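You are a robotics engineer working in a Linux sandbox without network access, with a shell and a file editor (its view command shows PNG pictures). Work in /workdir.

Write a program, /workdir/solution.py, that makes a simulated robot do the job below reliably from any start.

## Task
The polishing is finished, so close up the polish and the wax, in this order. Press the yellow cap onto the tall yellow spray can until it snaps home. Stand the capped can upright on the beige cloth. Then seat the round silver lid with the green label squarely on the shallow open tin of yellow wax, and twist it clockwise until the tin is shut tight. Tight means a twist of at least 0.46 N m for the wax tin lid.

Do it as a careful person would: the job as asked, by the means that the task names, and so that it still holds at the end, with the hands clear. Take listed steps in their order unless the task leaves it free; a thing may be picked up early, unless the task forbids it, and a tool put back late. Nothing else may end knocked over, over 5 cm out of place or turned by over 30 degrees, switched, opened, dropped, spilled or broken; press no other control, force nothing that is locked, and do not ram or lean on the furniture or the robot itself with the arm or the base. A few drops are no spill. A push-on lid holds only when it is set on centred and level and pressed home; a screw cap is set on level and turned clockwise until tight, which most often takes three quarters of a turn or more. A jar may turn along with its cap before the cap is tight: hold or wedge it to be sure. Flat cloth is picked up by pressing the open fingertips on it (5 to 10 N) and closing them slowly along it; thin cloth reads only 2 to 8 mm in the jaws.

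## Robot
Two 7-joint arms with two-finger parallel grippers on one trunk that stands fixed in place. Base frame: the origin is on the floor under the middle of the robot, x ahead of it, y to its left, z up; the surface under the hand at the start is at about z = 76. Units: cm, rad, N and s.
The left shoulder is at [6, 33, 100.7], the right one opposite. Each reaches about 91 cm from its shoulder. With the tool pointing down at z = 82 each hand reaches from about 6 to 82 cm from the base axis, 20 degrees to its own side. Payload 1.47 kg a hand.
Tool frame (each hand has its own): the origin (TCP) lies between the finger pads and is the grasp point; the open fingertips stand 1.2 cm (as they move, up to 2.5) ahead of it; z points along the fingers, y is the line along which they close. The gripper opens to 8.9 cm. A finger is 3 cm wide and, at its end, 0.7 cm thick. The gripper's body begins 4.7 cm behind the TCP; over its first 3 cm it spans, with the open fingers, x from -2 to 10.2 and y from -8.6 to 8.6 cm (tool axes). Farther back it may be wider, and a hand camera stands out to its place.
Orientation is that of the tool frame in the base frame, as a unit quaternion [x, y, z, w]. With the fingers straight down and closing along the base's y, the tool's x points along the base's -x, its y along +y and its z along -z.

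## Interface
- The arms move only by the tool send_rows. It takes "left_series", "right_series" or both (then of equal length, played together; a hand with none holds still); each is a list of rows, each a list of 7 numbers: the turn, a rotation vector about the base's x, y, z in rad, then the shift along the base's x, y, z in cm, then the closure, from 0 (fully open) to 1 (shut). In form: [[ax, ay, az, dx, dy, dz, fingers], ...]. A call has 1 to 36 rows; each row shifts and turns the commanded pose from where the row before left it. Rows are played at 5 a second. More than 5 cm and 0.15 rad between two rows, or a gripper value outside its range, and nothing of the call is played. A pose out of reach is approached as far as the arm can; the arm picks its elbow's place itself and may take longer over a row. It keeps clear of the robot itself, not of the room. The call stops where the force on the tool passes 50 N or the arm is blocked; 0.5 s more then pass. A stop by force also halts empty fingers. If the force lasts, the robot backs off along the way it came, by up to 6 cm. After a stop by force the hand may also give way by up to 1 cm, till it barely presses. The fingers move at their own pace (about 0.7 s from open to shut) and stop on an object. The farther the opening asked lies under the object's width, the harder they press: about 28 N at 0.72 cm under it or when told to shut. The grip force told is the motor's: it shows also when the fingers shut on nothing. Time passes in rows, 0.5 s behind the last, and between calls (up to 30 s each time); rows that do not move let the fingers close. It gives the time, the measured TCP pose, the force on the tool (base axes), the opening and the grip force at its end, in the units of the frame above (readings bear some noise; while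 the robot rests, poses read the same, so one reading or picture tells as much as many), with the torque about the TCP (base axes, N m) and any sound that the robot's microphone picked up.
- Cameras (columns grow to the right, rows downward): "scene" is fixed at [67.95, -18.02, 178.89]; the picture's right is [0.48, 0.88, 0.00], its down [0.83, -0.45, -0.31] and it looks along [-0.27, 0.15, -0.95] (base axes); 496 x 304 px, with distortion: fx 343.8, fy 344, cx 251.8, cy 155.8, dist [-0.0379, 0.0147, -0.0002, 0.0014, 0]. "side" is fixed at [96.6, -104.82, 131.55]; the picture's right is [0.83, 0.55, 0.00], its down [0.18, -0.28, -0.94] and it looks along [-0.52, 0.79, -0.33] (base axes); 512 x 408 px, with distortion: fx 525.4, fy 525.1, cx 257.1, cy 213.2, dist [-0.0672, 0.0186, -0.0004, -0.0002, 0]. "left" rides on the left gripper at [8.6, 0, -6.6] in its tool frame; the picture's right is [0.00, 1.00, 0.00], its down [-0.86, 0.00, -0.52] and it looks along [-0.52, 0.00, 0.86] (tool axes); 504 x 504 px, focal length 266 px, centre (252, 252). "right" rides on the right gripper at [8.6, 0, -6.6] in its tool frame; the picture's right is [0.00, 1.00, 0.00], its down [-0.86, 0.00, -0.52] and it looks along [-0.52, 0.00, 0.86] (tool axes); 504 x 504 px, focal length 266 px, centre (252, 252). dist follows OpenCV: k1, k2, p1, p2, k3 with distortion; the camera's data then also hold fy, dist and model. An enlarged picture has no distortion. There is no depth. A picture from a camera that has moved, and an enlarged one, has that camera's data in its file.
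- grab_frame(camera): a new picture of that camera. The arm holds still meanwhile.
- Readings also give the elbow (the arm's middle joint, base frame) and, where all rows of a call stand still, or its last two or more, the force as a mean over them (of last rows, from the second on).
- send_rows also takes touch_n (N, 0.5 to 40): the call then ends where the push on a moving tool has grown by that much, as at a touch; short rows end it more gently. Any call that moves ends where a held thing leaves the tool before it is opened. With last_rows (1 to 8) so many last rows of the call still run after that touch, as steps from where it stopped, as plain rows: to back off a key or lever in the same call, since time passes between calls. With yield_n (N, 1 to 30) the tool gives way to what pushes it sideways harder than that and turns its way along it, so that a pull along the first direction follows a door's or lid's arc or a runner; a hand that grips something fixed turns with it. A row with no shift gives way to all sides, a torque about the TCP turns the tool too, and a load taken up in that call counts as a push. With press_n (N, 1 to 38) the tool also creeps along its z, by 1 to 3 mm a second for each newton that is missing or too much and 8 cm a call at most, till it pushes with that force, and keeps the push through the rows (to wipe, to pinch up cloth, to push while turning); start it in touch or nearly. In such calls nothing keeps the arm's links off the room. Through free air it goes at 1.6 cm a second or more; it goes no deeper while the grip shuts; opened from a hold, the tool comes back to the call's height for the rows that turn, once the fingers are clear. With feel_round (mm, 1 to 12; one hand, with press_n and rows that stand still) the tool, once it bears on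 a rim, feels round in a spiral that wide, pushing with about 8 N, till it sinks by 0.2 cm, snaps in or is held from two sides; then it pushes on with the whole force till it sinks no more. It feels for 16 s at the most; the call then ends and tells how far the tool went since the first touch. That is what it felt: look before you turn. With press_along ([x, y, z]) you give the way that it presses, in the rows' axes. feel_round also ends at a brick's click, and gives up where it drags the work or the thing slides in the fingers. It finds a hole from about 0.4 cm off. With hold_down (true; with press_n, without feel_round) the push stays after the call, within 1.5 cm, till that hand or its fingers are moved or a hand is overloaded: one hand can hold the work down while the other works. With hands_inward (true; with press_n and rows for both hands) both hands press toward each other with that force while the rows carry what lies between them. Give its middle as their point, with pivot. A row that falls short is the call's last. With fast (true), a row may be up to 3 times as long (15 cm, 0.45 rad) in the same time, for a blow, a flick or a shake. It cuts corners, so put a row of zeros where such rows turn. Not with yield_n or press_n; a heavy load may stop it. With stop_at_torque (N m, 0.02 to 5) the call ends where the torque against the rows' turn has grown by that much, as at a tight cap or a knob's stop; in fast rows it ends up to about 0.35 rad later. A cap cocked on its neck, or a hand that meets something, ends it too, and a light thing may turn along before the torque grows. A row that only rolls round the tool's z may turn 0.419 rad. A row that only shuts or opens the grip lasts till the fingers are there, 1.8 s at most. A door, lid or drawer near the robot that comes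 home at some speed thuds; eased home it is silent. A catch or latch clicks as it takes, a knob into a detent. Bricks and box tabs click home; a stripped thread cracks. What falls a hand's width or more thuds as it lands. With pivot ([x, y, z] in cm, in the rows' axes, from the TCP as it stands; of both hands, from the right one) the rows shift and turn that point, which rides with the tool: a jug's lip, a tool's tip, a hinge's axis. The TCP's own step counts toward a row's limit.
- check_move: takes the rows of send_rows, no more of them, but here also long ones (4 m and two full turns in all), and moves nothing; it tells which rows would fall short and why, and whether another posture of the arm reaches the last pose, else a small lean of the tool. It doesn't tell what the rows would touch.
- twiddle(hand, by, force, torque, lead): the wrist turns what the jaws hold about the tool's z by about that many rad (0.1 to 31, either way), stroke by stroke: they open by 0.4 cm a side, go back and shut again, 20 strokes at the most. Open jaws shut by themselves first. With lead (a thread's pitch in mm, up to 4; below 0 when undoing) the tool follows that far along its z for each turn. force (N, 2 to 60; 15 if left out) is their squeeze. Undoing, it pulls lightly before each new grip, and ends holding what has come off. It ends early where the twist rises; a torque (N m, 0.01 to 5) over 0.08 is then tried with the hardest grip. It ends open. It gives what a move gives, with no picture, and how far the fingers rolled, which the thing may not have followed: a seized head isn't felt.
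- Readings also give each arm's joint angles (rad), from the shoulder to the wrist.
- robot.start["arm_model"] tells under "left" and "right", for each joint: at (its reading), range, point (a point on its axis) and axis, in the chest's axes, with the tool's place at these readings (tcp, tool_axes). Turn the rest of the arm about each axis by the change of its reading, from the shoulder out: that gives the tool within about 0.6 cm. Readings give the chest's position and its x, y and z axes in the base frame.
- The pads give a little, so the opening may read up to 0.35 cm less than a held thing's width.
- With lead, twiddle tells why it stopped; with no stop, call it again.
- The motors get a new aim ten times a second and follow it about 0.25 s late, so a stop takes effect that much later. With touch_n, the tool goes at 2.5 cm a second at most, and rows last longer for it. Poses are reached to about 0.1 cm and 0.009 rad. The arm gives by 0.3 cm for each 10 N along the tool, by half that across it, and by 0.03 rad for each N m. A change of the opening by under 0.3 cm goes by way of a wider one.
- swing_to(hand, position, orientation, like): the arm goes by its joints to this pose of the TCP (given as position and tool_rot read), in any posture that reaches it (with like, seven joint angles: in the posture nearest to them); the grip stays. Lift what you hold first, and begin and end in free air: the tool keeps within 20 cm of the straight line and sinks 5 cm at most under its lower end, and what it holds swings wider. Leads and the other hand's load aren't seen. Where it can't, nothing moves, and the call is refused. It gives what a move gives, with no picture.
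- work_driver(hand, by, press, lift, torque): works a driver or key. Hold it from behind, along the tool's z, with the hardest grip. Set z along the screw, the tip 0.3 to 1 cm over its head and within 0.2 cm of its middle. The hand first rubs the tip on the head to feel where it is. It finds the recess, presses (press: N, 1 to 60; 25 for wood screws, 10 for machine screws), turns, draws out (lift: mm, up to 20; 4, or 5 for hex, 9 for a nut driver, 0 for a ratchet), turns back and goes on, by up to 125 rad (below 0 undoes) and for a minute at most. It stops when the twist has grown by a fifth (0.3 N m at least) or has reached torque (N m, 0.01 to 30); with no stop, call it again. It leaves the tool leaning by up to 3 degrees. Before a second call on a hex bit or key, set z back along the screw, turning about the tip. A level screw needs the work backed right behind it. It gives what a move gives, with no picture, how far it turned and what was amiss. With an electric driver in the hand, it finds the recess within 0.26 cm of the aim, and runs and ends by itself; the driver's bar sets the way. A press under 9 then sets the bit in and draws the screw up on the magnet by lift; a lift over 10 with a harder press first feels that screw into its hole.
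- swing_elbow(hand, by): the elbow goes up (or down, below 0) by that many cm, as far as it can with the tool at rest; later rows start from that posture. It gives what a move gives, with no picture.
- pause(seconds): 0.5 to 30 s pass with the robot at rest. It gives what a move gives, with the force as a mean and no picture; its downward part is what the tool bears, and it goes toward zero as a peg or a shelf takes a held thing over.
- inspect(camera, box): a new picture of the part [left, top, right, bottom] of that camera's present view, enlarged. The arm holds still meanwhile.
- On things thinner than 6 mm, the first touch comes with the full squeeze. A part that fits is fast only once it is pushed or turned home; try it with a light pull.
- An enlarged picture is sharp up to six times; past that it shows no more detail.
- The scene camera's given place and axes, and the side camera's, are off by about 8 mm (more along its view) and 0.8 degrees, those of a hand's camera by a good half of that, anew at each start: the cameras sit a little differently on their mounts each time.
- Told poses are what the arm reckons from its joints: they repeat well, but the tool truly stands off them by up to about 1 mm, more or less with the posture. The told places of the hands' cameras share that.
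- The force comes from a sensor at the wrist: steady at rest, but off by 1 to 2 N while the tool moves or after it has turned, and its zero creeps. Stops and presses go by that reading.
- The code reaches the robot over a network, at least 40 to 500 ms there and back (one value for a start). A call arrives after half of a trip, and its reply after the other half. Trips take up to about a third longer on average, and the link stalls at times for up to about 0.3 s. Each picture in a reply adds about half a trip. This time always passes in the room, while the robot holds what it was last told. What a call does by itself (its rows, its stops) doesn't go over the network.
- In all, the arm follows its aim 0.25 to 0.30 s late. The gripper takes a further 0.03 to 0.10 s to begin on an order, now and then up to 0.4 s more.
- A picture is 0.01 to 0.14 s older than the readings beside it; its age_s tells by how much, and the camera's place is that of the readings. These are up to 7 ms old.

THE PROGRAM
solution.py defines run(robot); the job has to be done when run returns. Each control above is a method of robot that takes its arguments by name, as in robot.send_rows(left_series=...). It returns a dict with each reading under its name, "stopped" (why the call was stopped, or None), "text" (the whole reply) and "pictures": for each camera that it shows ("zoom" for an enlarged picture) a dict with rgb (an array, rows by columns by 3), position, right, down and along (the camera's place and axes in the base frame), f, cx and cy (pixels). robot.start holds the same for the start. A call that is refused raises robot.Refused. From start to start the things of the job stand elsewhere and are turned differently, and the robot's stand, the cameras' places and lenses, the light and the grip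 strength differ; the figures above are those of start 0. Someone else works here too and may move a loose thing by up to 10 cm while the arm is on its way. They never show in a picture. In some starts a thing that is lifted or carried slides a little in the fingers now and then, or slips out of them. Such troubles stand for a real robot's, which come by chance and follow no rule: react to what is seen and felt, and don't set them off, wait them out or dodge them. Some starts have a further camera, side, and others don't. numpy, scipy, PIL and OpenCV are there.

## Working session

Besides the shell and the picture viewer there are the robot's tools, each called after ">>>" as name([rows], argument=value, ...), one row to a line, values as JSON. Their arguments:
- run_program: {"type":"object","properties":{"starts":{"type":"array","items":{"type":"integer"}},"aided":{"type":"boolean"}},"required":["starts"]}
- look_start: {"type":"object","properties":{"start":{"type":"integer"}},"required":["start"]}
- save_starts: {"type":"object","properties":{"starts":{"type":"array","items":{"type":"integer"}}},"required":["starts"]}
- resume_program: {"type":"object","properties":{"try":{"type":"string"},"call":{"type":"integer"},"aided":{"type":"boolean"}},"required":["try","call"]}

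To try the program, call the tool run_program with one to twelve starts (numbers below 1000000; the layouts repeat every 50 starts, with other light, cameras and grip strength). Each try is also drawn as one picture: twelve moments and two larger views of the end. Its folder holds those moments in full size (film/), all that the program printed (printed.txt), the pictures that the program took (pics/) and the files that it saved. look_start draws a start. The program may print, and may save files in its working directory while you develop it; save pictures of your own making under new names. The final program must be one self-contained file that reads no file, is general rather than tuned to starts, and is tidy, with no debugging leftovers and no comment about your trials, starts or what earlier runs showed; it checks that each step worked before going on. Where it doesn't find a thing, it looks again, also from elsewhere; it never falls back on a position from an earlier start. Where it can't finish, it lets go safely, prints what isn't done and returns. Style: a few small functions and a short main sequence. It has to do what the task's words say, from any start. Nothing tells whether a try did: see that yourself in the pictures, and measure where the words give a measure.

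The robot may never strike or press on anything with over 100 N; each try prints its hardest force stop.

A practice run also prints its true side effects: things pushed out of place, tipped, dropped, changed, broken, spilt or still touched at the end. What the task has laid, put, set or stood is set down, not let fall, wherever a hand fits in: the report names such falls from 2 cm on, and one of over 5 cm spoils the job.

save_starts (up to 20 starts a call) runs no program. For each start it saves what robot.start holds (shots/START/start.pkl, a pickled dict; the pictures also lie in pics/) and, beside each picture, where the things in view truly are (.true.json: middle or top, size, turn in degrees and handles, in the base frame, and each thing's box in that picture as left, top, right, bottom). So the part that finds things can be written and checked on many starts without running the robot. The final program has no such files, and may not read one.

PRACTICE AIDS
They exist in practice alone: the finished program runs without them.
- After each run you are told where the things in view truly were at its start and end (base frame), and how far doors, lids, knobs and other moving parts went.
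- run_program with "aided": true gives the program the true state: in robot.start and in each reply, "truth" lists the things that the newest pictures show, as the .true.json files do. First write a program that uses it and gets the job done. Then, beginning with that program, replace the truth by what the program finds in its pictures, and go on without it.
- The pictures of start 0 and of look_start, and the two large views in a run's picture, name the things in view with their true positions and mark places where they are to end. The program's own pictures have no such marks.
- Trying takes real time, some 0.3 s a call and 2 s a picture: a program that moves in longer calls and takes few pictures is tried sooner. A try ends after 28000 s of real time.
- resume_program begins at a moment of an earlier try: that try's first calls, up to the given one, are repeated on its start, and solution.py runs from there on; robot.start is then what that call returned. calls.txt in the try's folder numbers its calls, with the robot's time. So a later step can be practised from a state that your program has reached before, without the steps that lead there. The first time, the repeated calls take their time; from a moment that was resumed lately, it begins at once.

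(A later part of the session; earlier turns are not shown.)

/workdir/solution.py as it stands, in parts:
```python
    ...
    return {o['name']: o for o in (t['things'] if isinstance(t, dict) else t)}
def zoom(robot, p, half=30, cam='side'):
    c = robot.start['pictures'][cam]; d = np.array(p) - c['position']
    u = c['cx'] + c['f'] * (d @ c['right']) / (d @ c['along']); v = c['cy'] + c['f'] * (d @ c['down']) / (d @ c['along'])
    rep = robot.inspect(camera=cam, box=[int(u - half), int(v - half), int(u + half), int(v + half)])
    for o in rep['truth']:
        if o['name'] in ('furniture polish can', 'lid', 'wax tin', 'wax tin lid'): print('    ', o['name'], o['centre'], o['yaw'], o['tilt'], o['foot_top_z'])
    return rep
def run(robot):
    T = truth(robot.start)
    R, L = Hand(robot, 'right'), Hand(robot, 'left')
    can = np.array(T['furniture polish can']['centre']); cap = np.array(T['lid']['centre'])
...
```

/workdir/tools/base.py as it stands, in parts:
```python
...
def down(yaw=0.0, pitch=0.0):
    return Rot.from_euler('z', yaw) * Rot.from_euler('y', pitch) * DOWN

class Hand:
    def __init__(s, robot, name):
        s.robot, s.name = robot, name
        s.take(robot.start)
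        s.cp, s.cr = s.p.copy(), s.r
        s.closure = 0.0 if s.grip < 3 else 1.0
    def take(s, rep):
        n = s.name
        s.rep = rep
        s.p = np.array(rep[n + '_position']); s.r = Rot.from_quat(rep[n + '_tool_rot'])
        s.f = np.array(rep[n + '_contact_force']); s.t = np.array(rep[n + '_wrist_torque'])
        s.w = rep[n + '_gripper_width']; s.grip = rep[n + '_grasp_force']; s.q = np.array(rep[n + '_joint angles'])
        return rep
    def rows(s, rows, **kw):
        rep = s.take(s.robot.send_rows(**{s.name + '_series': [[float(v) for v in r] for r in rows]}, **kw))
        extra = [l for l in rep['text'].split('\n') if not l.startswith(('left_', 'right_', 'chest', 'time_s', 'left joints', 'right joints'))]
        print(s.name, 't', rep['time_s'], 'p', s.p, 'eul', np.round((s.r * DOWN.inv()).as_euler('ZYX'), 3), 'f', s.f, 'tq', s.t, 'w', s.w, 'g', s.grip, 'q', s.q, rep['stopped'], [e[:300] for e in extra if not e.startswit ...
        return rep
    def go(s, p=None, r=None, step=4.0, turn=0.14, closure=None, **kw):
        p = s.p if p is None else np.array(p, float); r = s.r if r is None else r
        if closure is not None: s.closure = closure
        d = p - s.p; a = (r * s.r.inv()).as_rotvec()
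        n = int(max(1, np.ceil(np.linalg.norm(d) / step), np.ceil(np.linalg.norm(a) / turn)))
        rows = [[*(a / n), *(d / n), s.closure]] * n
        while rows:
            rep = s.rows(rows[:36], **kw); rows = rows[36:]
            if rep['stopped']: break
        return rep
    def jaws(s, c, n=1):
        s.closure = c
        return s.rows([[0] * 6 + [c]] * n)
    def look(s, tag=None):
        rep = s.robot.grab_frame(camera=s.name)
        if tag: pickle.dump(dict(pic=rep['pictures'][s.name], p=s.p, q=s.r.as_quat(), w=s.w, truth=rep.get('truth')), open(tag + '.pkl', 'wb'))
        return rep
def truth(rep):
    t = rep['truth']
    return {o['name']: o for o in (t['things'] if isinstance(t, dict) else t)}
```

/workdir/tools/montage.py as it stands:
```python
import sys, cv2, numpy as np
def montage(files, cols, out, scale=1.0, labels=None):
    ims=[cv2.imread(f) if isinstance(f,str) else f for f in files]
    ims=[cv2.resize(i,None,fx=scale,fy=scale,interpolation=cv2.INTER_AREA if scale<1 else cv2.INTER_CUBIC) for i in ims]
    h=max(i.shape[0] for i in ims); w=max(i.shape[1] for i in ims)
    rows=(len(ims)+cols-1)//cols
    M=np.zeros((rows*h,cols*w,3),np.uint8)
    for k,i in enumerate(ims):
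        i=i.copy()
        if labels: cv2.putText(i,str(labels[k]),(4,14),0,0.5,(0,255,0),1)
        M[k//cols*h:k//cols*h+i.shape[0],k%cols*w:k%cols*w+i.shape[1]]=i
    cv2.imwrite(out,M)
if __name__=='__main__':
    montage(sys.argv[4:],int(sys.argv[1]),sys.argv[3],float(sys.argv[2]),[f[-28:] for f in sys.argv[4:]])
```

```bash
cd /workdir && sed -e 's/ q \[[^]]*\]//' -e 's/the commanded pose now lies on the row.s line, as far along as the tool got//g' runs/003_start0/printed.txt | cut -c1-260 | head -72; python3 tools/montage.py 5 0.65 view/a.png $(ls runs/003_start0/pics/*.png | grep -v 000_)
```

```text
left t 4.1 p [ 29.97  59.94 115.05] eul [0. 0. 0.] f [0.1 0.1 0. ] tq [-0.01  0.01  0.  ] w 8.88 g 0.1 None []
right t 6.4 p [ 41.05 -25.03  87.98] eul [0.    0.004 0.   ] f [-0.1  0.2  0.1] tq [-0.04 -0.02  0.  ] w 8.88 g 0.1 None []
right t 8.2 p [ 40.97 -24.94  78.79] eul [-0.002  0.002 -0.   ] f [0.1 0.1 0. ] tq [-0.01  0.01  0.01] w 8.88 g 0.0 None []
right t 9.3 p [ 41.04 -24.95  78.81] eul [0. 0. 0.] f [-0.3  0.  -0.2] tq [-0.01 -0.05  0.01] w 8.88 g 0.0 None []
right t 11.2 p [ 41.04 -24.96  78.8 ] eul [0. 0. 0.] f [-0.1  0.2 -0.1] tq [-0.04 -0.02  0.01] w 5.68 g 27.8 None []
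     furniture polish can [41.1, 25.5, 85.7] 59.0 0 [76.0, 95.5]
     wax tin [42.7, -7.7, 77.1] 123.0 0 [76.0, 78.2]
     lid [41.0, -24.9, 78.7] -90.0 0 [76.0, 81.3]
     wax tin lid [45.0, 3.0, 83.5] -90.0 0 [83.0, 84.1]
right t 14.2 p [ 40.93 -25.04 100.97] eul [-0.002 -0.    -0.002] f [-0.1  0.1  0. ] tq [ 0.   -0.03  0.  ] w 5.68 g 27.8 None []
right t 18.1 p [ 41.03  24.74 100.98] eul [0.002 0.002 0.004] f [ 0.1  0.1 -0.1] tq [-0.01  0.    0.  ] w 5.68 g 27.7 None ['right hand out of reach, approached as far as the arm can: row 13 (row 13: the arm is stretched; short by 0.8 cm and 0.0 rad)']
right t 19.3 p [41.11 25.44 99.  ] eul [ 0.002 -0.004 -0.002] f [-0.1  0.1 -0.3] tq [-0.01 -0.03  0.  ] w 5.68 g 27.7 None []
right t 20.3 p [41.15 25.54 99.02] eul [0.002 0.004 0.004] f [ 0.   0.2 -0.1] tq [-0.03 -0.01  0.  ] w 5.68 g 28.0 None []
     furniture polish can [41.1, 25.5, 85.7] 59.0 0 [76.0, 95.5]
     wax tin [42.7, -7.7, 77.1] 123.0 0 [76.0, 78.2]
     lid [41.1, 25.6, 98.9] -90.0 0 [96.3, 101.5]
     wax tin lid [45.0, 3.0, 83.5] -90.0 0 [83.0, 84.1]
right t 25.2 p [41.18 25.55 95.22] eul [0.    0.004 0.002] f [ 0.3 -0.6  0.4] tq [0.02 0.03 0.01] w 5.68 g 27.5 stopped in row 16 (right hand): the force on the tool changed by as much as was asked;  ["stopped in row 16 (right hand): the force on the tool chan
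     furniture polish can [41.1, 25.5, 85.8] 59.0 0 [76.0, 95.5]
     wax tin [42.7, -7.7, 77.1] 123.0 0 [76.0, 78.2]
     lid [41.1, 25.6, 95.1] -90.0 0 [92.5, 97.7]
     wax tin lid [45.0, 3.0, 83.5] -90.0 0 [83.0, 84.1]
right t 27.1 p [41.19 25.55 95.21] eul [0.    0.004 0.004] f [ 0.  -0.5  2.1] tq [ 0.02 -0.04  0.01] w 5.68 g 27.7 None []
right t 28.5 p [41.19 25.55 95.2 ] eul [0.002 0.002 0.004] f [-0.1 -0.6  3.5] tq [ 0.02 -0.02  0.01] w 5.68 g 27.7 None []
right t 29.9 p [41.2  25.56 95.2 ] eul [0.002 0.002 0.006] f [-0.1 -0.9  4.6] tq [0.   0.   0.01] w 5.68 g 27.8 None []
right t 31.3 p [41.19 25.53 95.19] eul [ 0.002 -0.     0.006] f [ 0.1 -0.4  7.2] tq [0.03 0.01 0.  ] w 5.68 g 27.9 None []
right t 32.8 p [41.19 25.57 95.19] eul [0.    0.    0.006] f [ 0.1 -1.5  8.3] tq [-0.05  0.01  0.01] w 5.68 g 27.9 None []
right t 34.2 p [41.19 25.54 95.18] eul [ 0.002 -0.     0.008] f [-0.3 -0.8  9.4] tq [-0.02  0.01  0.01] w 5.68 g 28.0 None []
right t 35.7 p [41.22 25.58 95.18] eul [ 0.002 -0.     0.008] f [-1.  -1.7 10.7] tq [-0.08  0.03  0.  ] w 5.68 g 28.2 None []
right t 37.1 p [41.19 25.57 95.17] eul [-0.    -0.002  0.008] f [ 0.1 -1.8 11.7] tq [-0.03  0.03  0.01] w 5.68 g 27.6 None []
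right t 38.6 p [41.18 25.52 95.08] eul [-0.    -0.002  0.006] f [-0.7 -2.8 13.3] tq [-0.19  0.08  0.01] w 5.68 g 27.4 None ['heard: snap']
right t 40.0 p [41.19 25.52 95.08] eul [0.    0.    0.006] f [-1.4 -2.7 14.3] tq [-0.17  0.11 -0.01] w 5.68 g 27.8 None []
right t 41.5 p [41.19 25.54 95.07] eul [-0.    -0.002  0.006] f [-1.4 -4.2 16.3] tq [-0.27  0.15  0.  ] w 5.68 g 27.6 None []
right t 42.9 p [41.2  25.54 95.07] eul [ 0.002 -0.002  0.006] f [-1.8 -3.3 16.7] tq [-0.22  0.13  0.  ] w 5.68 g 28.1 None []
right t 44.4 p [41.18 25.51 95.07] eul [-0.    -0.002  0.008] f [-0.3 -2.3 17.6] tq [-0.23  0.12  0.02] w 5.68 g 27.5 None []
right t 45.8 p [41.19 25.55 95.06] eul [ 0.002 -0.004  0.008] f [-1.3 -3.8 19.2] tq [-0.28  0.11  0.02] w 5.68 g 28.1 None []
     furniture polish can [41.1, 25.6, 85.8] 59.0 0 [76.0, 95.5]
     wax tin [42.7, -7.7, 77.1] 123.0 0 [76.0, 78.2]
     lid [41.1, 25.6, 95.0] -90.0 0 [92.4, 97.6]
     wax tin lid [45.0, 3.0, 83.5] -90.0 0 [83.0, 84.1]
right t 47.6 p [41.2  25.53 95.06] eul [ 0.002 -0.004  0.01 ] f [-0.9 -1.7 15.7] tq [-0.09  0.02  0.  ] w 5.68 g 27.8 None []
right t 49.1 p [41.19 25.53 95.06] eul [-0.    -0.004  0.01 ] f [ 0.2 -1.5 12.9] tq [-0.05  0.02  0.02] w 5.68 g 27.6 None []
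right t 50.5 p [41.21 25.55 95.06] eul [-0.    -0.002  0.008] f [-0.5 -1.2  9.5] tq [-0.03  0.01 -0.01] w 5.68 g 27.8 None []
right t 51.9 p [41.19 25.55 95.06] eul [-0.    -0.002  0.008] f [ 0.5 -0.5  5.5] tq [ 0.09 -0.1   0.  ] w 5.68 g 27.8 None []
right t 53.3 p [41.2  25.54 95.07] eul [-0.    -0.002  0.008] f [0.6 0.7 2.1] tq [ 0.17 -0.16  0.  ] w 5.68 g 27.3 None []
right t 54.8 p [41.08 25.54 95.13] eul [0.    0.006 0.   ] f [ 0.1  0.1 -3.2] tq [-0.01  0.    0.  ] w 5.68 g 27.6 None []
right t 56.2 p [41.11 25.54 95.46] eul [0.    0.004 0.002] f [ 0.1  0.2 -3.4] tq [-0.03  0.01  0.  ] w 5.68 g 28.0 None []
right t 57.6 p [41.1  25.55 95.8 ] eul [0.    0.006 0.002] f [ 0.2  0.2 -3.2] tq [-0.03  0.03  0.  ] w 5.68 g 28.1 None []
right t 59.1 p [41.07 25.4  99.49] eul [0.    0.004 0.004] f [ 0.1  0.  -3.4] tq [0.01 0.01 0.  ] w 5.68 g 27.3 None ['right hand out of reach, approached as far as the arm can: row 3 (row 3: the arm is stretched; short by 1.9 cm and 0.0 rad)']
     furniture polish can [41.0, 25.4, 90.2] 59.0 0 [80.4, 99.9]
     wax tin [42.7, -7.7, 77.1] 123.0 0 [76.0, 78.2]
     lid [41.0, 25.4, 99.4] -90.0 0 [96.7, 102.0]
     wax tin lid [45.0, 3.0, 83.5] -90.0 0 [83.0, 84.1]
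right t 65.0 p [ 65.92 -34.03  99.44] eul [-0.799 -0.007 -0.001] f [ 0.5 -0.5 -3.2] tq [ 0.07  0.06 -0.03] w 5.68 g 27.3 None []
right t 66.0 p [ 66.02 -34.    98.1 ] eul [-0.799 -0.006  0.   ] f [ 0.   0.  -2.8] tq [ 0.03 -0.02  0.  ] w 5.68 g 27.7 None []
right t 69.4 p [ 65.98 -33.98  95.2 ] eul [-0.799 -0.009 -0.001] f [ 0.  -0.2 -2.2] tq [ 0.01 -0.06  0.  ] w 5.68 g 28.0 stopped in row 13 (right hand): the force on the tool changed by as much as was asked;  ["stopped in row 13 (right hand): the force on the 
right t 70.8 p [ 65.99 -33.99  95.2 ] eul [-0.799 -0.006  0.   ] f [ 0.  -0.1 -2.4] tq [ 0.01 -0.02 -0.01] w 5.68 g 27.5 None []
     furniture polish can [66.0, -34.0, 85.9] 13.0 0 [76.1, 95.6]
     wax tin [41.8, -8.7, 77.1] 125.0 0 [76.0, 78.2]
     lid [66.0, -33.9, 95.1] -136.0 0 [92.4, 97.7]
     wax tin lid [44.4, -2.6, 83.0] -153.0 12 [81.5, 84.5]
right t 72.7 p [ 66.  -34.   95.2] eul [-0.799  0.003 -0.003] f [ 0.   0.1 -0.3] tq [-0.01  0.    0.  ] w 8.88 g 0.1 None []
right t 74.7 p [ 65.96 -34.   104.13] eul [-0.799 -0.002  0.001] f [ 0.1 -0.1  0.1] tq [0.   0.02 0.  ] w 8.88 g 0.1 None []
     furniture polish can [66.0, -34.1, 85.8] 13.0 0 [76.1, 95.6]
     wax tin [41.8, -8.7, 77.1] 125.0 0 [76.0, 78.2]
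     lid [66.0, -34.1, 95.0] -136.0 0 [92.4, 97.6]
     wax tin lid [44.4, -2.6, 83.0] -153.0 12 [81.5, 84.5]
right t 78.3 p [ 44.93   2.96 104.14] eul [-0.002  0.002 -0.002] f [-0.5  0.1 -0.3] tq [-0.01 -0.07  0.  ] w 8.88 g 0.0 None []
right t 80.2 p [45.05  3.   86.96] eul [-0.004 -0.004 -0.002] f [-0.2  0.1 -0.5] tq [-0.02 -0.01  0.01] w 8.88 g 0.0 None []
right t 81.2 p [45.    3.04 86.08] eul [0.006 0.002 0.004] f [-0.5 -0.2  0.1] tq [ 0.03 -0.07  0.01] w 8.88 g 0.1 None []
right t 82.2 p [44.97  2.99 85.96] eul [-0.004 -0.006  0.   ] f [-0.4 -0.2 -0.2] tq [ 0.02 -0.05  0.01] w 8.88 g 0.1 None []
right t 84.5 p [44.96  3.01 85.18] eul [-0.004 -0.006 -0.002] f [-0.5 -0.2  0.4] tq [-0.04 -0.04 -0.02] w 8.88 g 0.1 stopped in row 5 (right hand): the force on the tool changed by as much as was asked;  ["stopped in row 5 (right hand): the force on the tool c
```

View /workdir/view/a.png

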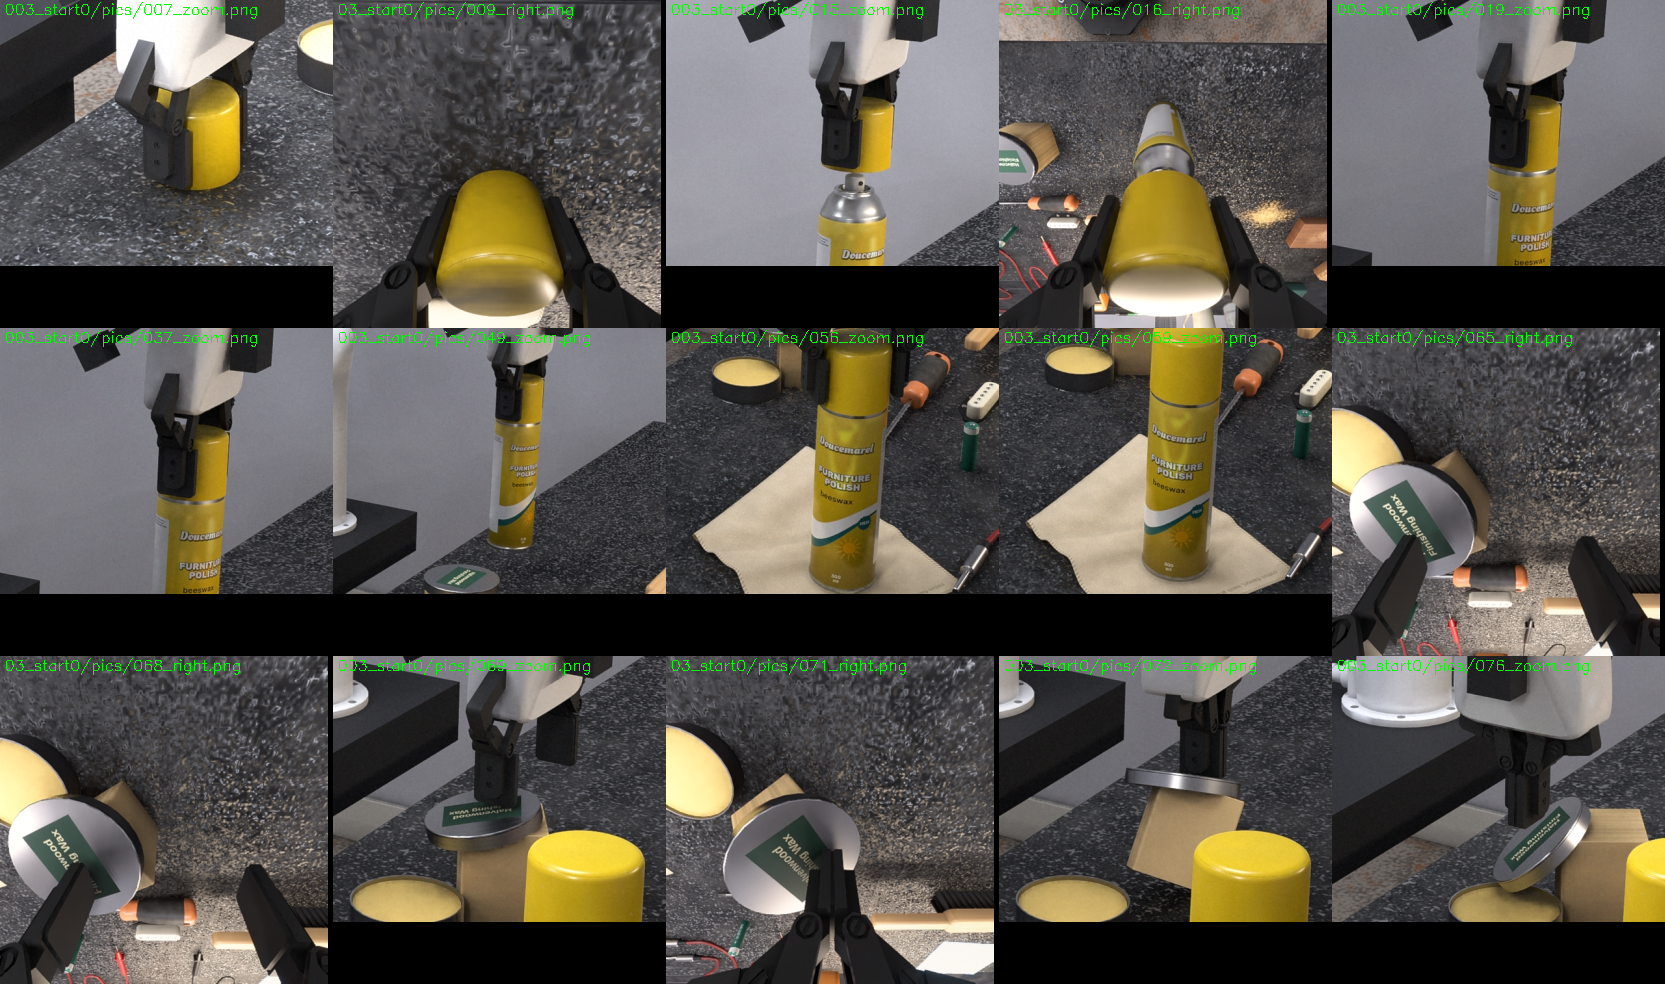

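```bash
cd /workdir && python3 - <<'E'
s=open('tools/base.py').read()
s=s.replace("""        extra = [l""","""        for r in rows:
            s.cp = s.cp + np.array(r[3:6]); s.cr = Rot.from_rotvec(r[:3]) * s.cr
        if rep['stopped'] or 'out of reach' in rep['text'] or 'press_n' in kw or 'yield_n' in kw: s.cp, s.cr = s.p.copy(), s.r
        extra = [l""")
s=s.replace("p = s.p if p is None else np.array(p, float); r = s.r if r is None else r","p = s.cp if p is None else np.array(p, float); r = s.cr if r is None else r")
s=s.replace("d = p - s.p; a = (r * s.r.inv())","d = p - s.cp; a = (r * s.cr.inv())")
s=s.replace("'q', s.q, rep['stopped'], [e[:300]","'q7', s.q[6], [e[:300].split('; the commanded')[0]")
s+='''
def zoom(robot, p, half=30, cam='side'):
    c = robot.start['pictures'][cam] if cam in robot.start['pictures'] else SIDE; d = np.array(p) - c['position']
    u = c['cx'] + c['f'] * (d @ c['right']) / (d @ c['along']); v = c['cy'] + c['f'] * (d @ c['down']) / (d @ c['along'])
    rep = robot.inspect(camera=cam, box=[int(u - half), int(v - half), int(u + half), int(v + half)])
    for o in rep['truth']:
        if o['name'] in SHOW: print('    ', o['name'], o['centre'], o['yaw'], o['tilt'], o['foot_top_z'])
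    return rep
SHOW = ('furniture polish can', 'lid', 'wax tin', 'wax tin lid')
'''
open('tools/base.py','w').write(s)
E
cat tools/base.py > solution.py; cat >> solution.py <<'E'
SHOW = ('wax tin', 'wax tin lid')
def run(robot):
    T = truth(robot.start)
    R, L = Hand(robot, 'right'), Hand(robot, 'left')
    tin = np.array(T['wax tin']['centre']); lid = np.array(T['wax tin lid']['centre'])
    L.go([30, 60, 115])
    R.go([lid[0], lid[1], 100], down(0))
    R.go([lid[0], lid[1], 86], down(0), step=2); R.look('over_lid')
    R.go([lid[0], lid[1], 84.3], step=0.3, touch_n=3)
    R.look('at_lid'); zoom(robot, lid, 40)
    R.jaws(1); R.look('held_lid'); zoom(robot, lid, 40)
    R.go(R.cp + [0, 0, 2], step=1)
    R.go([tin[0], tin[1], R.cp[2]], down(-1.57), step=1)
    R.go([tin[0], tin[1], 81], step=1)
    zoom(robot, R.p, 40); R.look('over_tin')
    R.go([tin[0], tin[1], 77], step=0.2, touch_n=3)
    zoom(robot, R.p, 40)
    R.rows([[0, 0, 0, 0, 0, 0, 1]] * 10, press_n=15)
    for k in range(8):
        rep = R.rows([[0, 0, -0.1, 0, 0, 0, 1]] * 5, press_n=15, stop_at_torque=0.6)
        zoom(robot, R.p, 40)
        if rep['stopped']: break
    R.jaws(0); zoom(robot, R.p, 40)
    R.go(R.cp + [0, 0, 10], step=1); zoom(robot, tin, 40)
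E
```

```text
(no output)
```

>>> run_program(starts=[9], aided=true)

```text
start 9: the program ran to its end; ended at 45 s after 38 calls; force stops 0; side effects: none; picture: runs/004_start9/film.png
truly, at the start (base frame, cm): furniture polish can middle [36.8, 26.5, 85.7], turned -36.0 degrees; polishing cloth middle [61.6, -27.0, 76.8], its own corners [[55.5, -14.0, 76.1], [63.4, -29.1, 76.1], [65.8, -39.9, 76.1], [75.4, -25.9, 76.1]], 70% lying open; wax tin middle [37.0, -6.8, 77.1], turned -14.0 degrees; wax tin lid middle [45.0, 8.0, 83.5], turned -90.0 degrees; lid middle [41.0, -20.0, 78.6], turned -90.0 degrees; maple test block middle [45.0, 8.0, 79.5], turned -90.0 degrees
truly, at the end (base frame, cm): furniture polish can middle [36.8, 26.5, 85.7], turned -36.0 degrees; polishing cloth middle [61.6, -27.0, 76.8], its own corners [[55.5, -14.0, 76.1], [63.4, -29.1, 76.1], [65.8, -39.9, 76.1], [75.4, -25.9, 76.1]], 70% lying open; wax tin middle [37.5, -6.4, 77.1], turned -177.0 degrees; wax tin lid middle [37.5, -6.4, 78.2], turned -45.0 degrees; lid middle [41.0, -20.0, 78.6], turned -90.0 degrees; maple test block middle [45.0, 8.0, 79.5], turned -90.0 degrees; cross screwdriver middle [59.5, 2.0, 77.5], turned -86.0 degrees; penlight battery middle [69.0, -6.5, 78.5], turned -90.0 degrees; spare pickup middle [65.5, 7.0, 76.8], turned -90.0 degrees; guitar end jack plug middle [75.0, -23.0, 76.7], turned 179.0 degrees; red test probe middle [77.5, -0.5, 76.5], turned -90.0 degrees
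004] f [-3.2 -2.1 11.9] tq [-0.01  0.08  0.  ] w 8.56 g 26.8 q7 -0.929 []
right t 27.0 p [37.2  -6.58 77.92] eul [-2.068  0.006  0.006] f [-0.4 -2.1 12. ] tq [-0.08  0.04  0.07] w 8.56 g 26.6 q7 -0.443 []
     wax tin [37.0, -6.8, 77.1] -14.0 0 [76.0, 78.2]
     wax tin lid [37.0, -6.8, 78.3] 153.0 0 [77.7, 78.8]
right t 28.8 p [37.3  -6.64 77.48] eul [-2.568e+00  8.000e-03  2.000e-03] f [ 0.9 -2.  12.3] tq [-0.15  0.1   0.02] w 8.56 g 26.7 q7 0.03 []
     wax tin [37.0, -6.8, 77.1] -14.0 0 [76.0, 78.2]
     wax tin lid [37.0, -6.8, 78.2] 126.0 0 [77.7, 78.8]
right t 30.9 p [37.5  -6.64 77.4 ] eul [-3.058  0.006  0.   ] f [ 3.8 -3.4 16.7] tq [-0.49  0.18  0.44] w 8.56 g 26.4 q7 0.494 []
     wax tin [37.2, -6.6, 77.1] -34.0 0 [76.0, 78.2]
     wax tin lid [37.2, -6.6, 78.2] 98.0 0 [77.7, 78.8]
right t 32.5 p [37.43 -6.77 77.4 ] eul [2.721e+00 6.000e-03 1.000e-03] f [ 4.4 -4.5 14.5] tq [-0.2   0.32  0.27] w 8.56 g 25.7 q7 0.981 []
     wax tin [37.1, -6.6, 77.1] -63.0 0 [76.0, 78.2]
     wax tin lid [37.1, -6.6, 78.2] 69.0 0 [77.7, 78.8]
right t 34.2 p [37.39 -6.8  77.4 ] eul [2.223 0.    0.   ] f [ 2.3 -4.2 15.8] tq [-0.26  0.3   0.35] w 8.56 g 25.9 q7 1.449 []
     wax tin [37.2, -6.5, 77.1] -91.0 0 [76.0, 78.2]
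     wax tin lid [37.2, -6.5, 78.2] 41.0 0 [77.7, 78.8]
right t 35.9 p [37.33 -6.75 77.38] eul [1.721 0.    0.   ] f [ 1.2 -4.5 14.2] tq [-0.14  0.24  0.39] w 8.53 g 26.0 q7 1.925 []
     wax tin [37.2, -6.4, 77.1] -120.0 0 [76.0, 78.2]
     wax tin lid [37.2, -6.4, 78.2] 12.0 0 [77.7, 78.8]
right t 37.5 p [37.39 -6.69 77.38] eul [ 1.228e+00 -2.000e-03 -1.000e-03] f [ 1.5 -4.8 16.1] tq [-0.23 -0.08  0.4 ] w 8.53 g 26.2 q7 2.384 []
     wax tin [37.4, -6.4, 77.1] -148.0 0 [76.0, 78.2]
     wax tin lid [37.4, -6.4, 78.2] -16.0 0 [77.7, 78.8]
right t 39.6 p [37.39 -6.7  77.38] eul [ 0.724 -0.002 -0.001] f [ 0.7 -4.5 15.3] tq [-0.1   0.05  0.43] w 8.53 g 26.0 q7 2.854 []
     wax tin [37.6, -6.5, 77.1] -177.0 0 [76.0, 78.2]
     wax tin lid [37.6, -6.5, 78.2] -45.0 0 [77.7, 78.8]
right t 41.8 p [37.37 -6.71 77.38] eul [ 0.721 -0.002 -0.001] f [-0.9 -1.  -0.7] tq [ 0.13 -0.12  0.  ] w 8.87 g 0.0 q7 2.855 []
     wax tin [37.5, -6.5, 77.1] -177.0 0 [76.0, 78.2]
     wax tin lid [37.5, -6.5, 78.2] -45.0 0 [77.7, 78.8]
right t 44.5 p [37.05 -6.8  86.73] eul [ 0.713  0.001 -0.004] f [-0.8 -1.1 -0.7] tq [ 0.14 -0.12  0.  ] w 8.87 g 0.1 q7 2.923 []
     wax tin [37.5, -6.4, 77.1] -177.0 0 [76.0, 78.2]
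     wax tin lid [37.5, -6.4, 78.2] -45.0 0 [77.7, 78.8]
```

```bash
cd /workdir && D=$(ls -d runs/* | tail -1); cut -c1-360 $D/printed.txt | head -72; python3 tools/montage.py 6 0.55 view/a.png $(ls $D/pics/*.png | grep -v 000_)
```

```text
left t 3.8 p [ 30.05  60.02 115.01] eul [0. 0. 0.] f [ 0.   0.1 -0.3] tq [-0.02  0.   -0.01] w 8.87 g 0.0 q7 -2.965 []
right t 6.5 p [ 44.99   7.96 100.05] eul [0. 0. 0.] f [0.  0.1 0. ] tq [-0.01 -0.01 -0.01] w 8.87 g 0.0 q7 -2.365 []
right t 9.2 p [44.97  7.98 85.96] eul [0. 0. 0.] f [-0.2  0.1  0.1] tq [ 0.   -0.03  0.  ] w 8.87 g 0.1 q7 -2.388 []
right t 11.1 p [44.97  8.01 84.28] eul [ 0.     0.    -0.002] f [ 0.1  0.  -0.1] tq [ 0.    0.02 -0.01] w 8.87 g 0.1 q7 -2.389 []
     wax tin [37.0, -6.8, 77.1] -14.0 0 [76.0, 78.2]
     wax tin lid [45.0, 8.0, 83.5] -90.0 0 [83.0, 84.1]
right t 12.8 p [44.98  8.03 84.36] eul [ 0.     0.    -0.002] f [0.1 0.  0. ] tq [ 0.    0.02 -0.01] w 8.59 g 28.0 q7 -2.389 []
     wax tin [37.0, -6.8, 77.1] -14.0 0 [76.0, 78.2]
     wax tin lid [45.0, 8.1, 83.6] -90.0 1 [83.0, 84.2]
right t 14.0 p [45.01  8.01 86.4 ] eul [0. 0. 0.] f [-0.1 -0.1 -0.2] tq [ 0.01 -0.02 -0.01] w 8.59 g 28.1 q7 -2.382 []
right t 17.9 p [37.01 -6.77 86.31] eul [-1.568e+00  1.000e-03 -4.000e-03] f [1.7 1.4 1.3] tq [-0.21  0.26  0.  ] w 8.59 g 28.1 q7 -0.859 []
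right t 19.7 p [36.98 -6.81 81.03] eul [-1.568e+00  1.000e-03 -4.000e-03] f [1.8 1.6 1.3] tq [-0.23  0.27  0.01] w 8.59 g 27.9 q7 -0.906 []
     wax tin [37.0, -6.8, 77.1] -14.0 0 [76.0, 78.2]
     wax tin lid [36.9, -6.8, 80.3] -180.0 1 [79.7, 80.9]
right t 22.8 p [37.02 -6.8  79.12] eul [-1.568e+00  1.000e-03 -4.000e-03] f [ 0.1 -0.2  0.5] tq [0.01 0.03 0.  ] w 8.59 g 28.2 q7 -0.93 ['stopped in row 12 (right hand): the force on the tool changed by as much as was asked']
     wax tin [37.0, -6.8, 77.1] -14.0 0 [76.0, 78.3]
     wax tin lid [37.0, -6.8, 78.3] -180.0 0 [77.7, 78.9]
right t 25.4 p [37.06 -6.62 78.34] eul [-1.568  0.004  0.004] f [-3.2 -2.1 11.9] tq [-0.01  0.08  0.  ] w 8.56 g 26.8 q7 -0.929 []
right t 27.0 p [37.2  -6.58 77.92] eul [-2.068  0.006  0.006] f [-0.4 -2.1 12. ] tq [-0.08  0.04  0.07] w 8.56 g 26.6 q7 -0.443 []
     wax tin [37.0, -6.8, 77.1] -14.0 0 [76.0, 78.2]
     wax tin lid [37.0, -6.8, 78.3] 153.0 0 [77.7, 78.8]
right t 28.8 p [37.3  -6.64 77.48] eul [-2.568e+00  8.000e-03  2.000e-03] f [ 0.9 -2.  12.3] tq [-0.15  0.1   0.02] w 8.56 g 26.7 q7 0.03 []
     wax tin [37.0, -6.8, 77.1] -14.0 0 [76.0, 78.2]
     wax tin lid [37.0, -6.8, 78.2] 126.0 0 [77.7, 78.8]
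right t 30.9 p [37.5  -6.64 77.4 ] eul [-3.058  0.006  0.   ] f [ 3.8 -3.4 16.7] tq [-0.49  0.18  0.44] w 8.56 g 26.4 q7 0.494 []
     wax tin [37.2, -6.6, 77.1] -34.0 0 [76.0, 78.2]
     wax tin lid [37.2, -6.6, 78.2] 98.0 0 [77.7, 78.8]
right t 32.5 p [37.43 -6.77 77.4 ] eul [2.721e+00 6.000e-03 1.000e-03] f [ 4.4 -4.5 14.5] tq [-0.2   0.32  0.27] w 8.56 g 25.7 q7 0.981 []
     wax tin [37.1, -6.6, 77.1] -63.0 0 [76.0, 78.2]
     wax tin lid [37.1, -6.6, 78.2] 69.0 0 [77.7, 78.8]
right t 34.2 p [37.39 -6.8  77.4 ] eul [2.223 0.    0.   ] f [ 2.3 -4.2 15.8] tq [-0.26  0.3   0.35] w 8.56 g 25.9 q7 1.449 []
     wax tin [37.2, -6.5, 77.1] -91.0 0 [76.0, 78.2]
     wax tin lid [37.2, -6.5, 78.2] 41.0 0 [77.7, 78.8]
right t 35.9 p [37.33 -6.75 77.38] eul [1.721 0.    0.   ] f [ 1.2 -4.5 14.2] tq [-0.14  0.24  0.39] w 8.53 g 26.0 q7 1.925 []
     wax tin [37.2, -6.4, 77.1] -120.0 0 [76.0, 78.2]
     wax tin lid [37.2, -6.4, 78.2] 12.0 0 [77.7, 78.8]
right t 37.5 p [37.39 -6.69 77.38] eul [ 1.228e+00 -2.000e-03 -1.000e-03] f [ 1.5 -4.8 16.1] tq [-0.23 -0.08  0.4 ] w 8.53 g 26.2 q7 2.384 []
     wax tin [37.4, -6.4, 77.1] -148.0 0 [76.0, 78.2]
     wax tin lid [37.4, -6.4, 78.2] -16.0 0 [77.7, 78.8]
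right t 39.6 p [37.39 -6.7  77.38] eul [ 0.724 -0.002 -0.001] f [ 0.7 -4.5 15.3] tq [-0.1   0.05  0.43] w 8.53 g 26.0 q7 2.854 []
     wax tin [37.6, -6.5, 77.1] -177.0 0 [76.0, 78.2]
     wax tin lid [37.6, -6.5, 78.2] -45.0 0 [77.7, 78.8]
right t 41.8 p [37.37 -6.71 77.38] eul [ 0.721 -0.002 -0.001] f [-0.9 -1.  -0.7] tq [ 0.13 -0.12  0.  ] w 8.87 g 0.0 q7 2.855 []
     wax tin [37.5, -6.5, 77.1] -177.0 0 [76.0, 78.2]
     wax tin lid [37.5, -6.5, 78.2] -45.0 0 [77.7, 78.8]
right t 44.5 p [37.05 -6.8  86.73] eul [ 0.713  0.001 -0.004] f [-0.8 -1.1 -0.7] tq [ 0.14 -0.12  0.  ] w 8.87 g 0.1 q7 2.923 []
     wax tin [37.5, -6.4, 77.1] -177.0 0 [76.0, 78.2]
     wax tin lid [37.5, -6.4, 78.2] -45.0 0 [77.7, 78.8]
```

View /workdir/view/a.png

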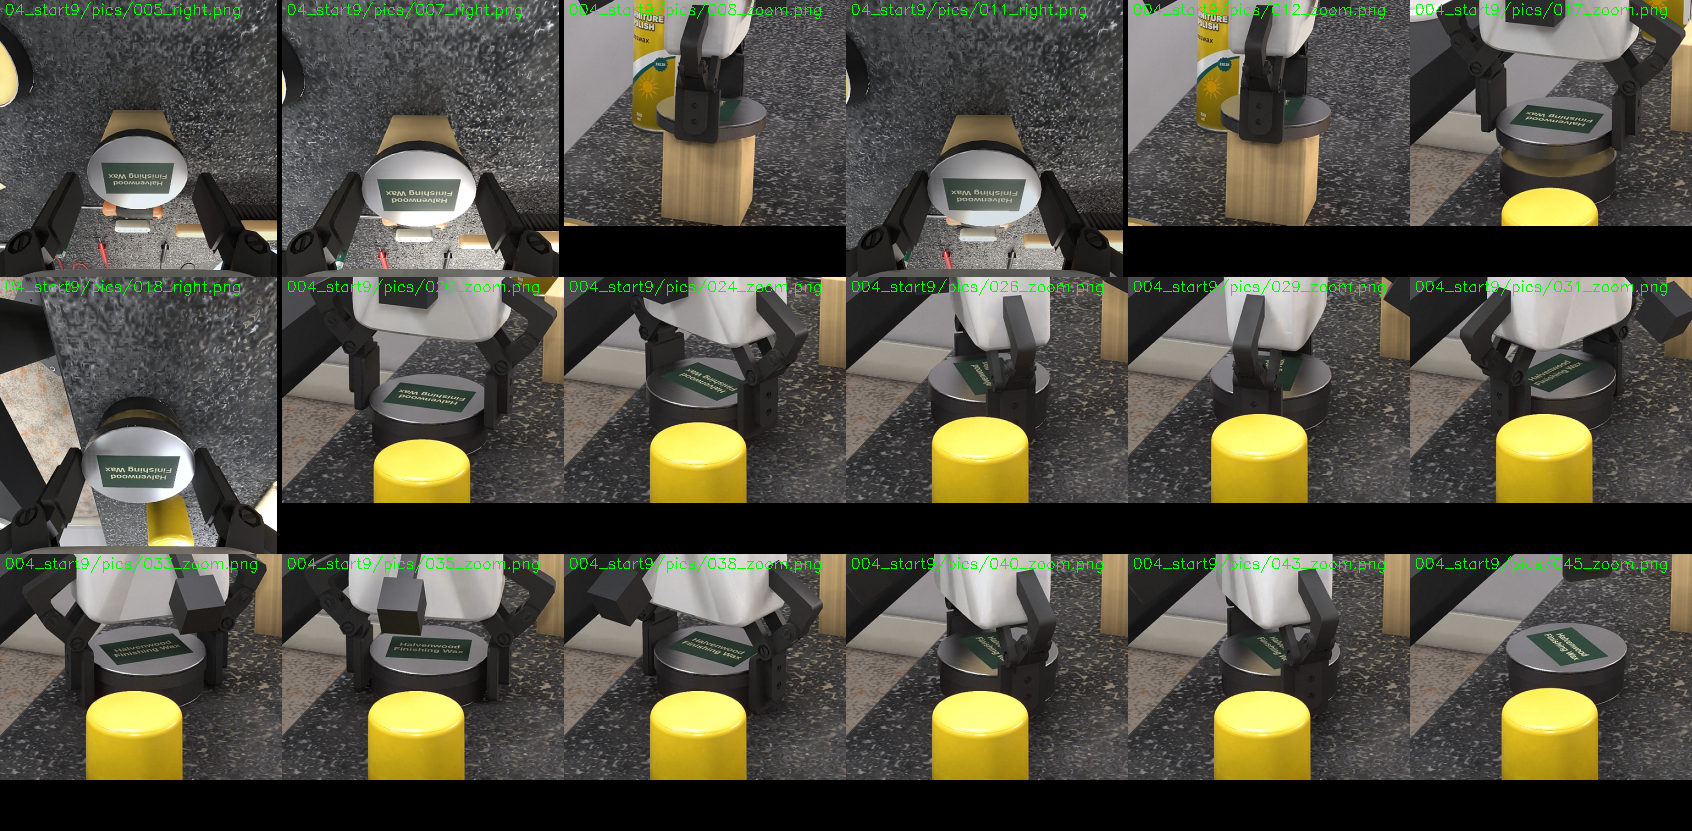

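```bash
cd /workdir && sed -n 12,22p runs/004_start9/calls.txt; python3 - <<'E'
s=open('tools/base.py').read()
s=s.replace("s.take(robot.start)","s.take(robot.start if name + '_position' in robot.start else robot.pause(seconds=0.5))")
s=s.replace("c = robot.start['pictures'][cam] if cam in robot.start['pictures'] else SIDE; d","""if cam not in CAMS: CAMS[cam] = robot.start['pictures'][cam] if cam in robot.start['pictures'] else robot.grab_frame(camera=cam)['pictures'][cam]
    c = CAMS[cam]; d""")
s+="CAMS = {}\nnp.set_printoptions(suppress=True, precision=3, linewidth=200)\n"
open('tools/base.py','w').write(s)
E
cat tools/base.py > solution.py; cat >> solution.py <<'E'
SHOW = ('wax tin', 'wax tin lid')
def run(robot):
    R, L = Hand(robot, 'right'), Hand(robot, 'left')
    tin = np.array([37.0, -6.8, 78])
    R.jaws(0); R.go([37, -6.8, 82], down(0), step=1) if 0 else None
    R.go([37, -6.8, 82], step=1); R.go(r=down(0))
    c = 1 - 7.0 / 8.88
    R.jaws(c); zoom(robot, tin, 40)
    R.go([37, -6.8, 79], step=0.2, touch_n=3)
    zoom(robot, tin, 40)
    R.rows([[0, 0, 0, 0, 0, 0, c]] * 12, press_n=38)
    for k in range(10):
        rep = R.rows([[0, 0, -0.04, 0, 0, 0, c]] * 5, press_n=38, stop_at_torque=0.8)
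        zoom(robot, tin, 40)
        if rep['stopped']: break
    R.go(R.cp + [0, 0, 10], step=1); zoom(robot, tin, 40)
E
```

```text
12 17.9 s send_rows
13 19.7 s send_rows
14 19.8 s inspect
15 19.9 s grab_frame
16 22.8 s send_rows
17 22.8 s inspect
18 25.4 s send_rows
19 27.0 s send_rows
20 27.1 s inspect
21 28.8 s send_rows
22 28.9 s inspect
```

>>> resume_program(try="004_start9", call=16, aided=true)

```text
start 9: the program ran to its end; ended at 57 s after 31 calls; force stops 0; side effects: wax tin/cap is still touched; picture: runs/005_start9/film.png
truly, at the start (base frame, cm): furniture polish can middle [36.8, 26.5, 85.7], turned -36.0 degrees; polishing cloth middle [61.6, -27.0, 76.8], its own corners [[55.5, -14.0, 76.1], [63.4, -29.1, 76.1], [65.8, -39.9, 76.1], [75.4, -25.9, 76.1]], 70% lying open; wax tin middle [37.0, -6.8, 77.1], turned -14.0 degrees; wax tin lid middle [45.0, 8.0, 83.5], turned -90.0 degrees; lid middle [41.0, -20.0, 78.6], turned -90.0 degrees; maple test block middle [45.0, 8.0, 79.5], turned -90.0 degrees
truly, at the end (base frame, cm): furniture polish can middle [36.8, 26.5, 85.7], turned -36.0 degrees; polishing cloth middle [61.6, -27.0, 76.8], its own corners [[55.5, -14.0, 76.1], [63.4, -29.1, 76.1], [65.8, -39.9, 76.1], [75.4, -25.9, 76.1]], 70% lying open; wax tin middle [37.2, -6.4, 77.1], turned -15.0 degrees; wax tin lid middle [37.2, -6.4, 78.2], turned 78.0 degrees; lid middle [41.0, -20.0, 78.6], turned -90.0 degrees; maple test block middle [45.0, 8.0, 79.5], turned -90.0 degrees; cross screwdriver middle [59.5, 2.0, 77.5], turned -86.0 degrees; penlight battery middle [69.0, -6.5, 78.5], turned -90.0 degrees; spare pickup middle [65.5, 7.0, 76.8], turned -90.0 degrees; guitar end jack plug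 middle [75.0, -23.0, 76.7], turned 179.0 degrees; red test probe middle [77.5, -0.5, 76.5], turned -90.0 degrees; bench brush middle [61.8, 26.9, 78.3], turned -90.0 degrees
 [37.1, -6.7, 78.3] 170.0 0 [77.7, 78.8]
right t 39.3 p [37.41 -6.6  80.29] eul [-0.403 -0.004 -0.007] f [-4.5 -7.2 36.1] tq [-0.73  0.48  0.08] w 7.6 g 19.2 q7 -2.061 []
     wax tin [37.1, -6.7, 77.1] -14.0 0 [76.0, 78.2]
     wax tin lid [37.1, -6.7, 78.3] 158.0 0 [77.7, 78.8]
right t 41.7 p [37.45 -6.61 80.28] eul [-0.603 -0.005 -0.003] f [-4.3 -7.6 36.5] tq [-0.64  0.62  0.09] w 7.6 g 18.4 q7 -1.862 []
     wax tin [37.2, -6.6, 77.1] -14.0 0 [76.0, 78.2]
     wax tin lid [37.2, -6.6, 78.2] 147.0 0 [77.7, 78.8]
right t 43.9 p [37.48 -6.58 80.26] eul [-0.803 -0.001  0.009] f [-3.3 -6.3 35.1] tq [-0.48  0.55 -0.11] w 7.6 g 19.2 q7 -1.672 []
     wax tin [37.2, -6.5, 77.1] -14.0 0 [76.0, 78.2]
     wax tin lid [37.2, -6.5, 78.2] 136.0 0 [77.7, 78.8]
right t 46.1 p [37.82 -6.14 79.68] eul [-1.006  0.002  0.038] f [ 6.8  3.7 22. ] tq [-0.01 -0.16  0.09] w 7.47 g 11.4 q7 -1.471 []
     wax tin [37.2, -6.5, 77.1] -14.0 0 [76.0, 78.2]
     wax tin lid [37.2, -6.5, 78.2] 127.0 0 [77.7, 78.8]
right t 48.3 p [37.31 -6.51 76.29] eul [-1.198  0.002  0.011] f [ 2.6  2.9 10.1] tq [-0.23  0.23  0.04] w 8.15 g 3.7 q7 -1.323 []
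     wax tin [37.2, -6.5, 77.1] -15.0 0 [76.0, 78.2]
     wax tin lid [37.2, -6.5, 78.2] 124.0 0 [77.7, 78.8]
right t 50.0 p [37.78 -6.4  75.8 ] eul [-1.398  0.012  0.008] f [ 2.1 -4.5 36.6] tq [-0.2   0.63  0.11] w 9.14 g 5.2 q7 -1.169 []
     wax tin [37.2, -6.5, 77.1] -15.0 0 [76.0, 78.2]
     wax tin lid [37.2, -6.5, 78.2] 112.0 0 [77.6, 78.8]
right t 51.6 p [37.8  -6.45 75.79] eul [-1.602  0.023  0.008] f [ 1.4 -5.  39.2] tq [-0.13  0.63  0.13] w 9.14 g 4.6 q7 -0.991 []
     wax tin [37.2, -6.5, 77.1] -15.0 0 [76.0, 78.2]
     wax tin lid [37.2, -6.5, 78.2] 101.0 0 [77.6, 78.8]
right t 53.5 p [37.81 -6.51 75.78] eul [-1.799  0.022  0.007] f [ 3.5 -7.  38. ] tq [-0.04  0.66  0.13] w 9.14 g 4.4 q7 -0.805 []
     wax tin [37.2, -6.5, 77.1] -15.0 0 [76.0, 78.2]
     wax tin lid [37.2, -6.5, 78.2] 89.0 0 [77.6, 78.7]
right t 55.2 p [37.76 -6.58 75.76] eul [-2.     0.019  0.   ] f [ 3.2 -6.8 36.6] tq [-0.05  0.49  0.13] w 9.14 g 5.2 q7 -0.613 []
     wax tin [37.2, -6.4, 77.1] -15.0 0 [76.0, 78.2]
     wax tin lid [37.2, -6.4, 78.2] 78.0 0 [77.6, 78.7]
right t 57.0 p [37.16 -6.76 78.95] eul [-1.997  0.006  0.006] f [ 1.4  0.3 11.3] tq [-0.32  0.36 -0.01] w 7.32 g 5.2 q7 -0.513 ['stopped in row 6 (right hand): the held thing left the tool']
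     wax tin [37.2, -6.4, 77.1] -15.0 0 [76.0, 78.2]
     wax tin lid [37.2, -6.4, 78.2] 78.0 0 [77.6, 78.7]
```

```bash
cd /workdir && D=$(ls -d runs/* | tail -1); cut -c1-360 $D/printed.txt | head -22; python3 tools/montage.py 6 0.5 view/a.png $(ls $D/pics/*zoom.png | grep -v 000_ | tail -12)
```

```text
right t 24.1 p [37.01 -6.79 79.11] eul [-1.568  0.001 -0.004] f [ 0.  -0.2  0.1] tq [ 0.03 -0.01  0.  ] w 8.87 g 0.0 q7 -0.93 []
right t 25.2 p [36.99 -6.81 82.  ] eul [-1.568  0.003 -0.003] f [ 0.1 -0.2  0. ] tq [ 0.03  0.01 -0.01] w 8.87 g 0.0 q7 -0.897 []
right t 28.4 p [36.96 -6.77 82.03] eul [ 0.004 -0.     0.004] f [-1.7 -1.4 -1.3] tq [ 0.2  -0.25 -0.01] w 8.87 g 0.2 q7 -2.457 []
right t 29.3 p [36.96 -6.77 82.03] eul [ 0.002 -0.     0.004] f [-1.7 -1.4 -1.4] tq [ 0.2  -0.26 -0.01] w 7.01 g 0.1 q7 -2.456 []
     wax tin [37.0, -6.8, 77.1] -14.0 0 [76.0, 78.2]
     wax tin lid [37.0, -6.8, 78.3] -180.0 0 [77.7, 78.8]
right t 31.9 p [36.99 -6.73 80.72] eul [ 0.002 -0.     0.002] f [-0.1  0.   0.8] tq [-0.01  0.    0.  ] w 7.01 g 0.2 q7 -2.464 ['stopped in row 9 (right hand): the force on the tool changed by as much as was asked']
     wax tin [37.0, -6.8, 77.1] -14.0 0 [76.0, 78.2]
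     wax tin lid [37.0, -6.8, 78.3] -180.0 0 [77.7, 78.9]
right t 35.0 p [37.2  -6.52 80.37] eul [-0.002 -0.004 -0.01 ] f [-10.6  -6.5  36.3] tq [-0.67  0.27 -0.02] w 7.6 g 18.8 q7 -2.443 []
right t 37.1 p [37.33 -6.57 80.43] eul [-0.198 -0.003 -0.008] f [-9.  -8.1 40.2] tq [-0.82  0.45  0.05] w 7.41 g 19.8 q7 -2.257 []
     wax tin [37.1, -6.7, 77.1] -14.0 0 [76.0, 78.2]
     wax tin lid [37.1, -6.7, 78.3] 170.0 0 [77.7, 78.8]
right t 39.3 p [37.41 -6.6  80.29] eul [-0.403 -0.004 -0.007] f [-4.5 -7.2 36.1] tq [-0.73  0.48  0.08] w 7.6 g 19.2 q7 -2.061 []
     wax tin [37.1, -6.7, 77.1] -14.0 0 [76.0, 78.2]
     wax tin lid [37.1, -6.7, 78.3] 158.0 0 [77.7, 78.8]
right t 41.7 p [37.45 -6.61 80.28] eul [-0.603 -0.005 -0.003] f [-4.3 -7.6 36.5] tq [-0.64  0.62  0.09] w 7.6 g 18.4 q7 -1.862 []
     wax tin [37.2, -6.6, 77.1] -14.0 0 [76.0, 78.2]
     wax tin lid [37.2, -6.6, 78.2] 147.0 0 [77.7, 78.8]
right t 43.9 p [37.48 -6.58 80.26] eul [-0.803 -0.001  0.009] f [-3.3 -6.3 35.1] tq [-0.48  0.55 -0.11] w 7.6 g 19.2 q7 -1.672 []
     wax tin [37.2, -6.5, 77.1] -14.0 0 [76.0, 78.2]
     wax tin lid [37.2, -6.5, 78.2] 136.0 0 [77.7, 78.8]
```

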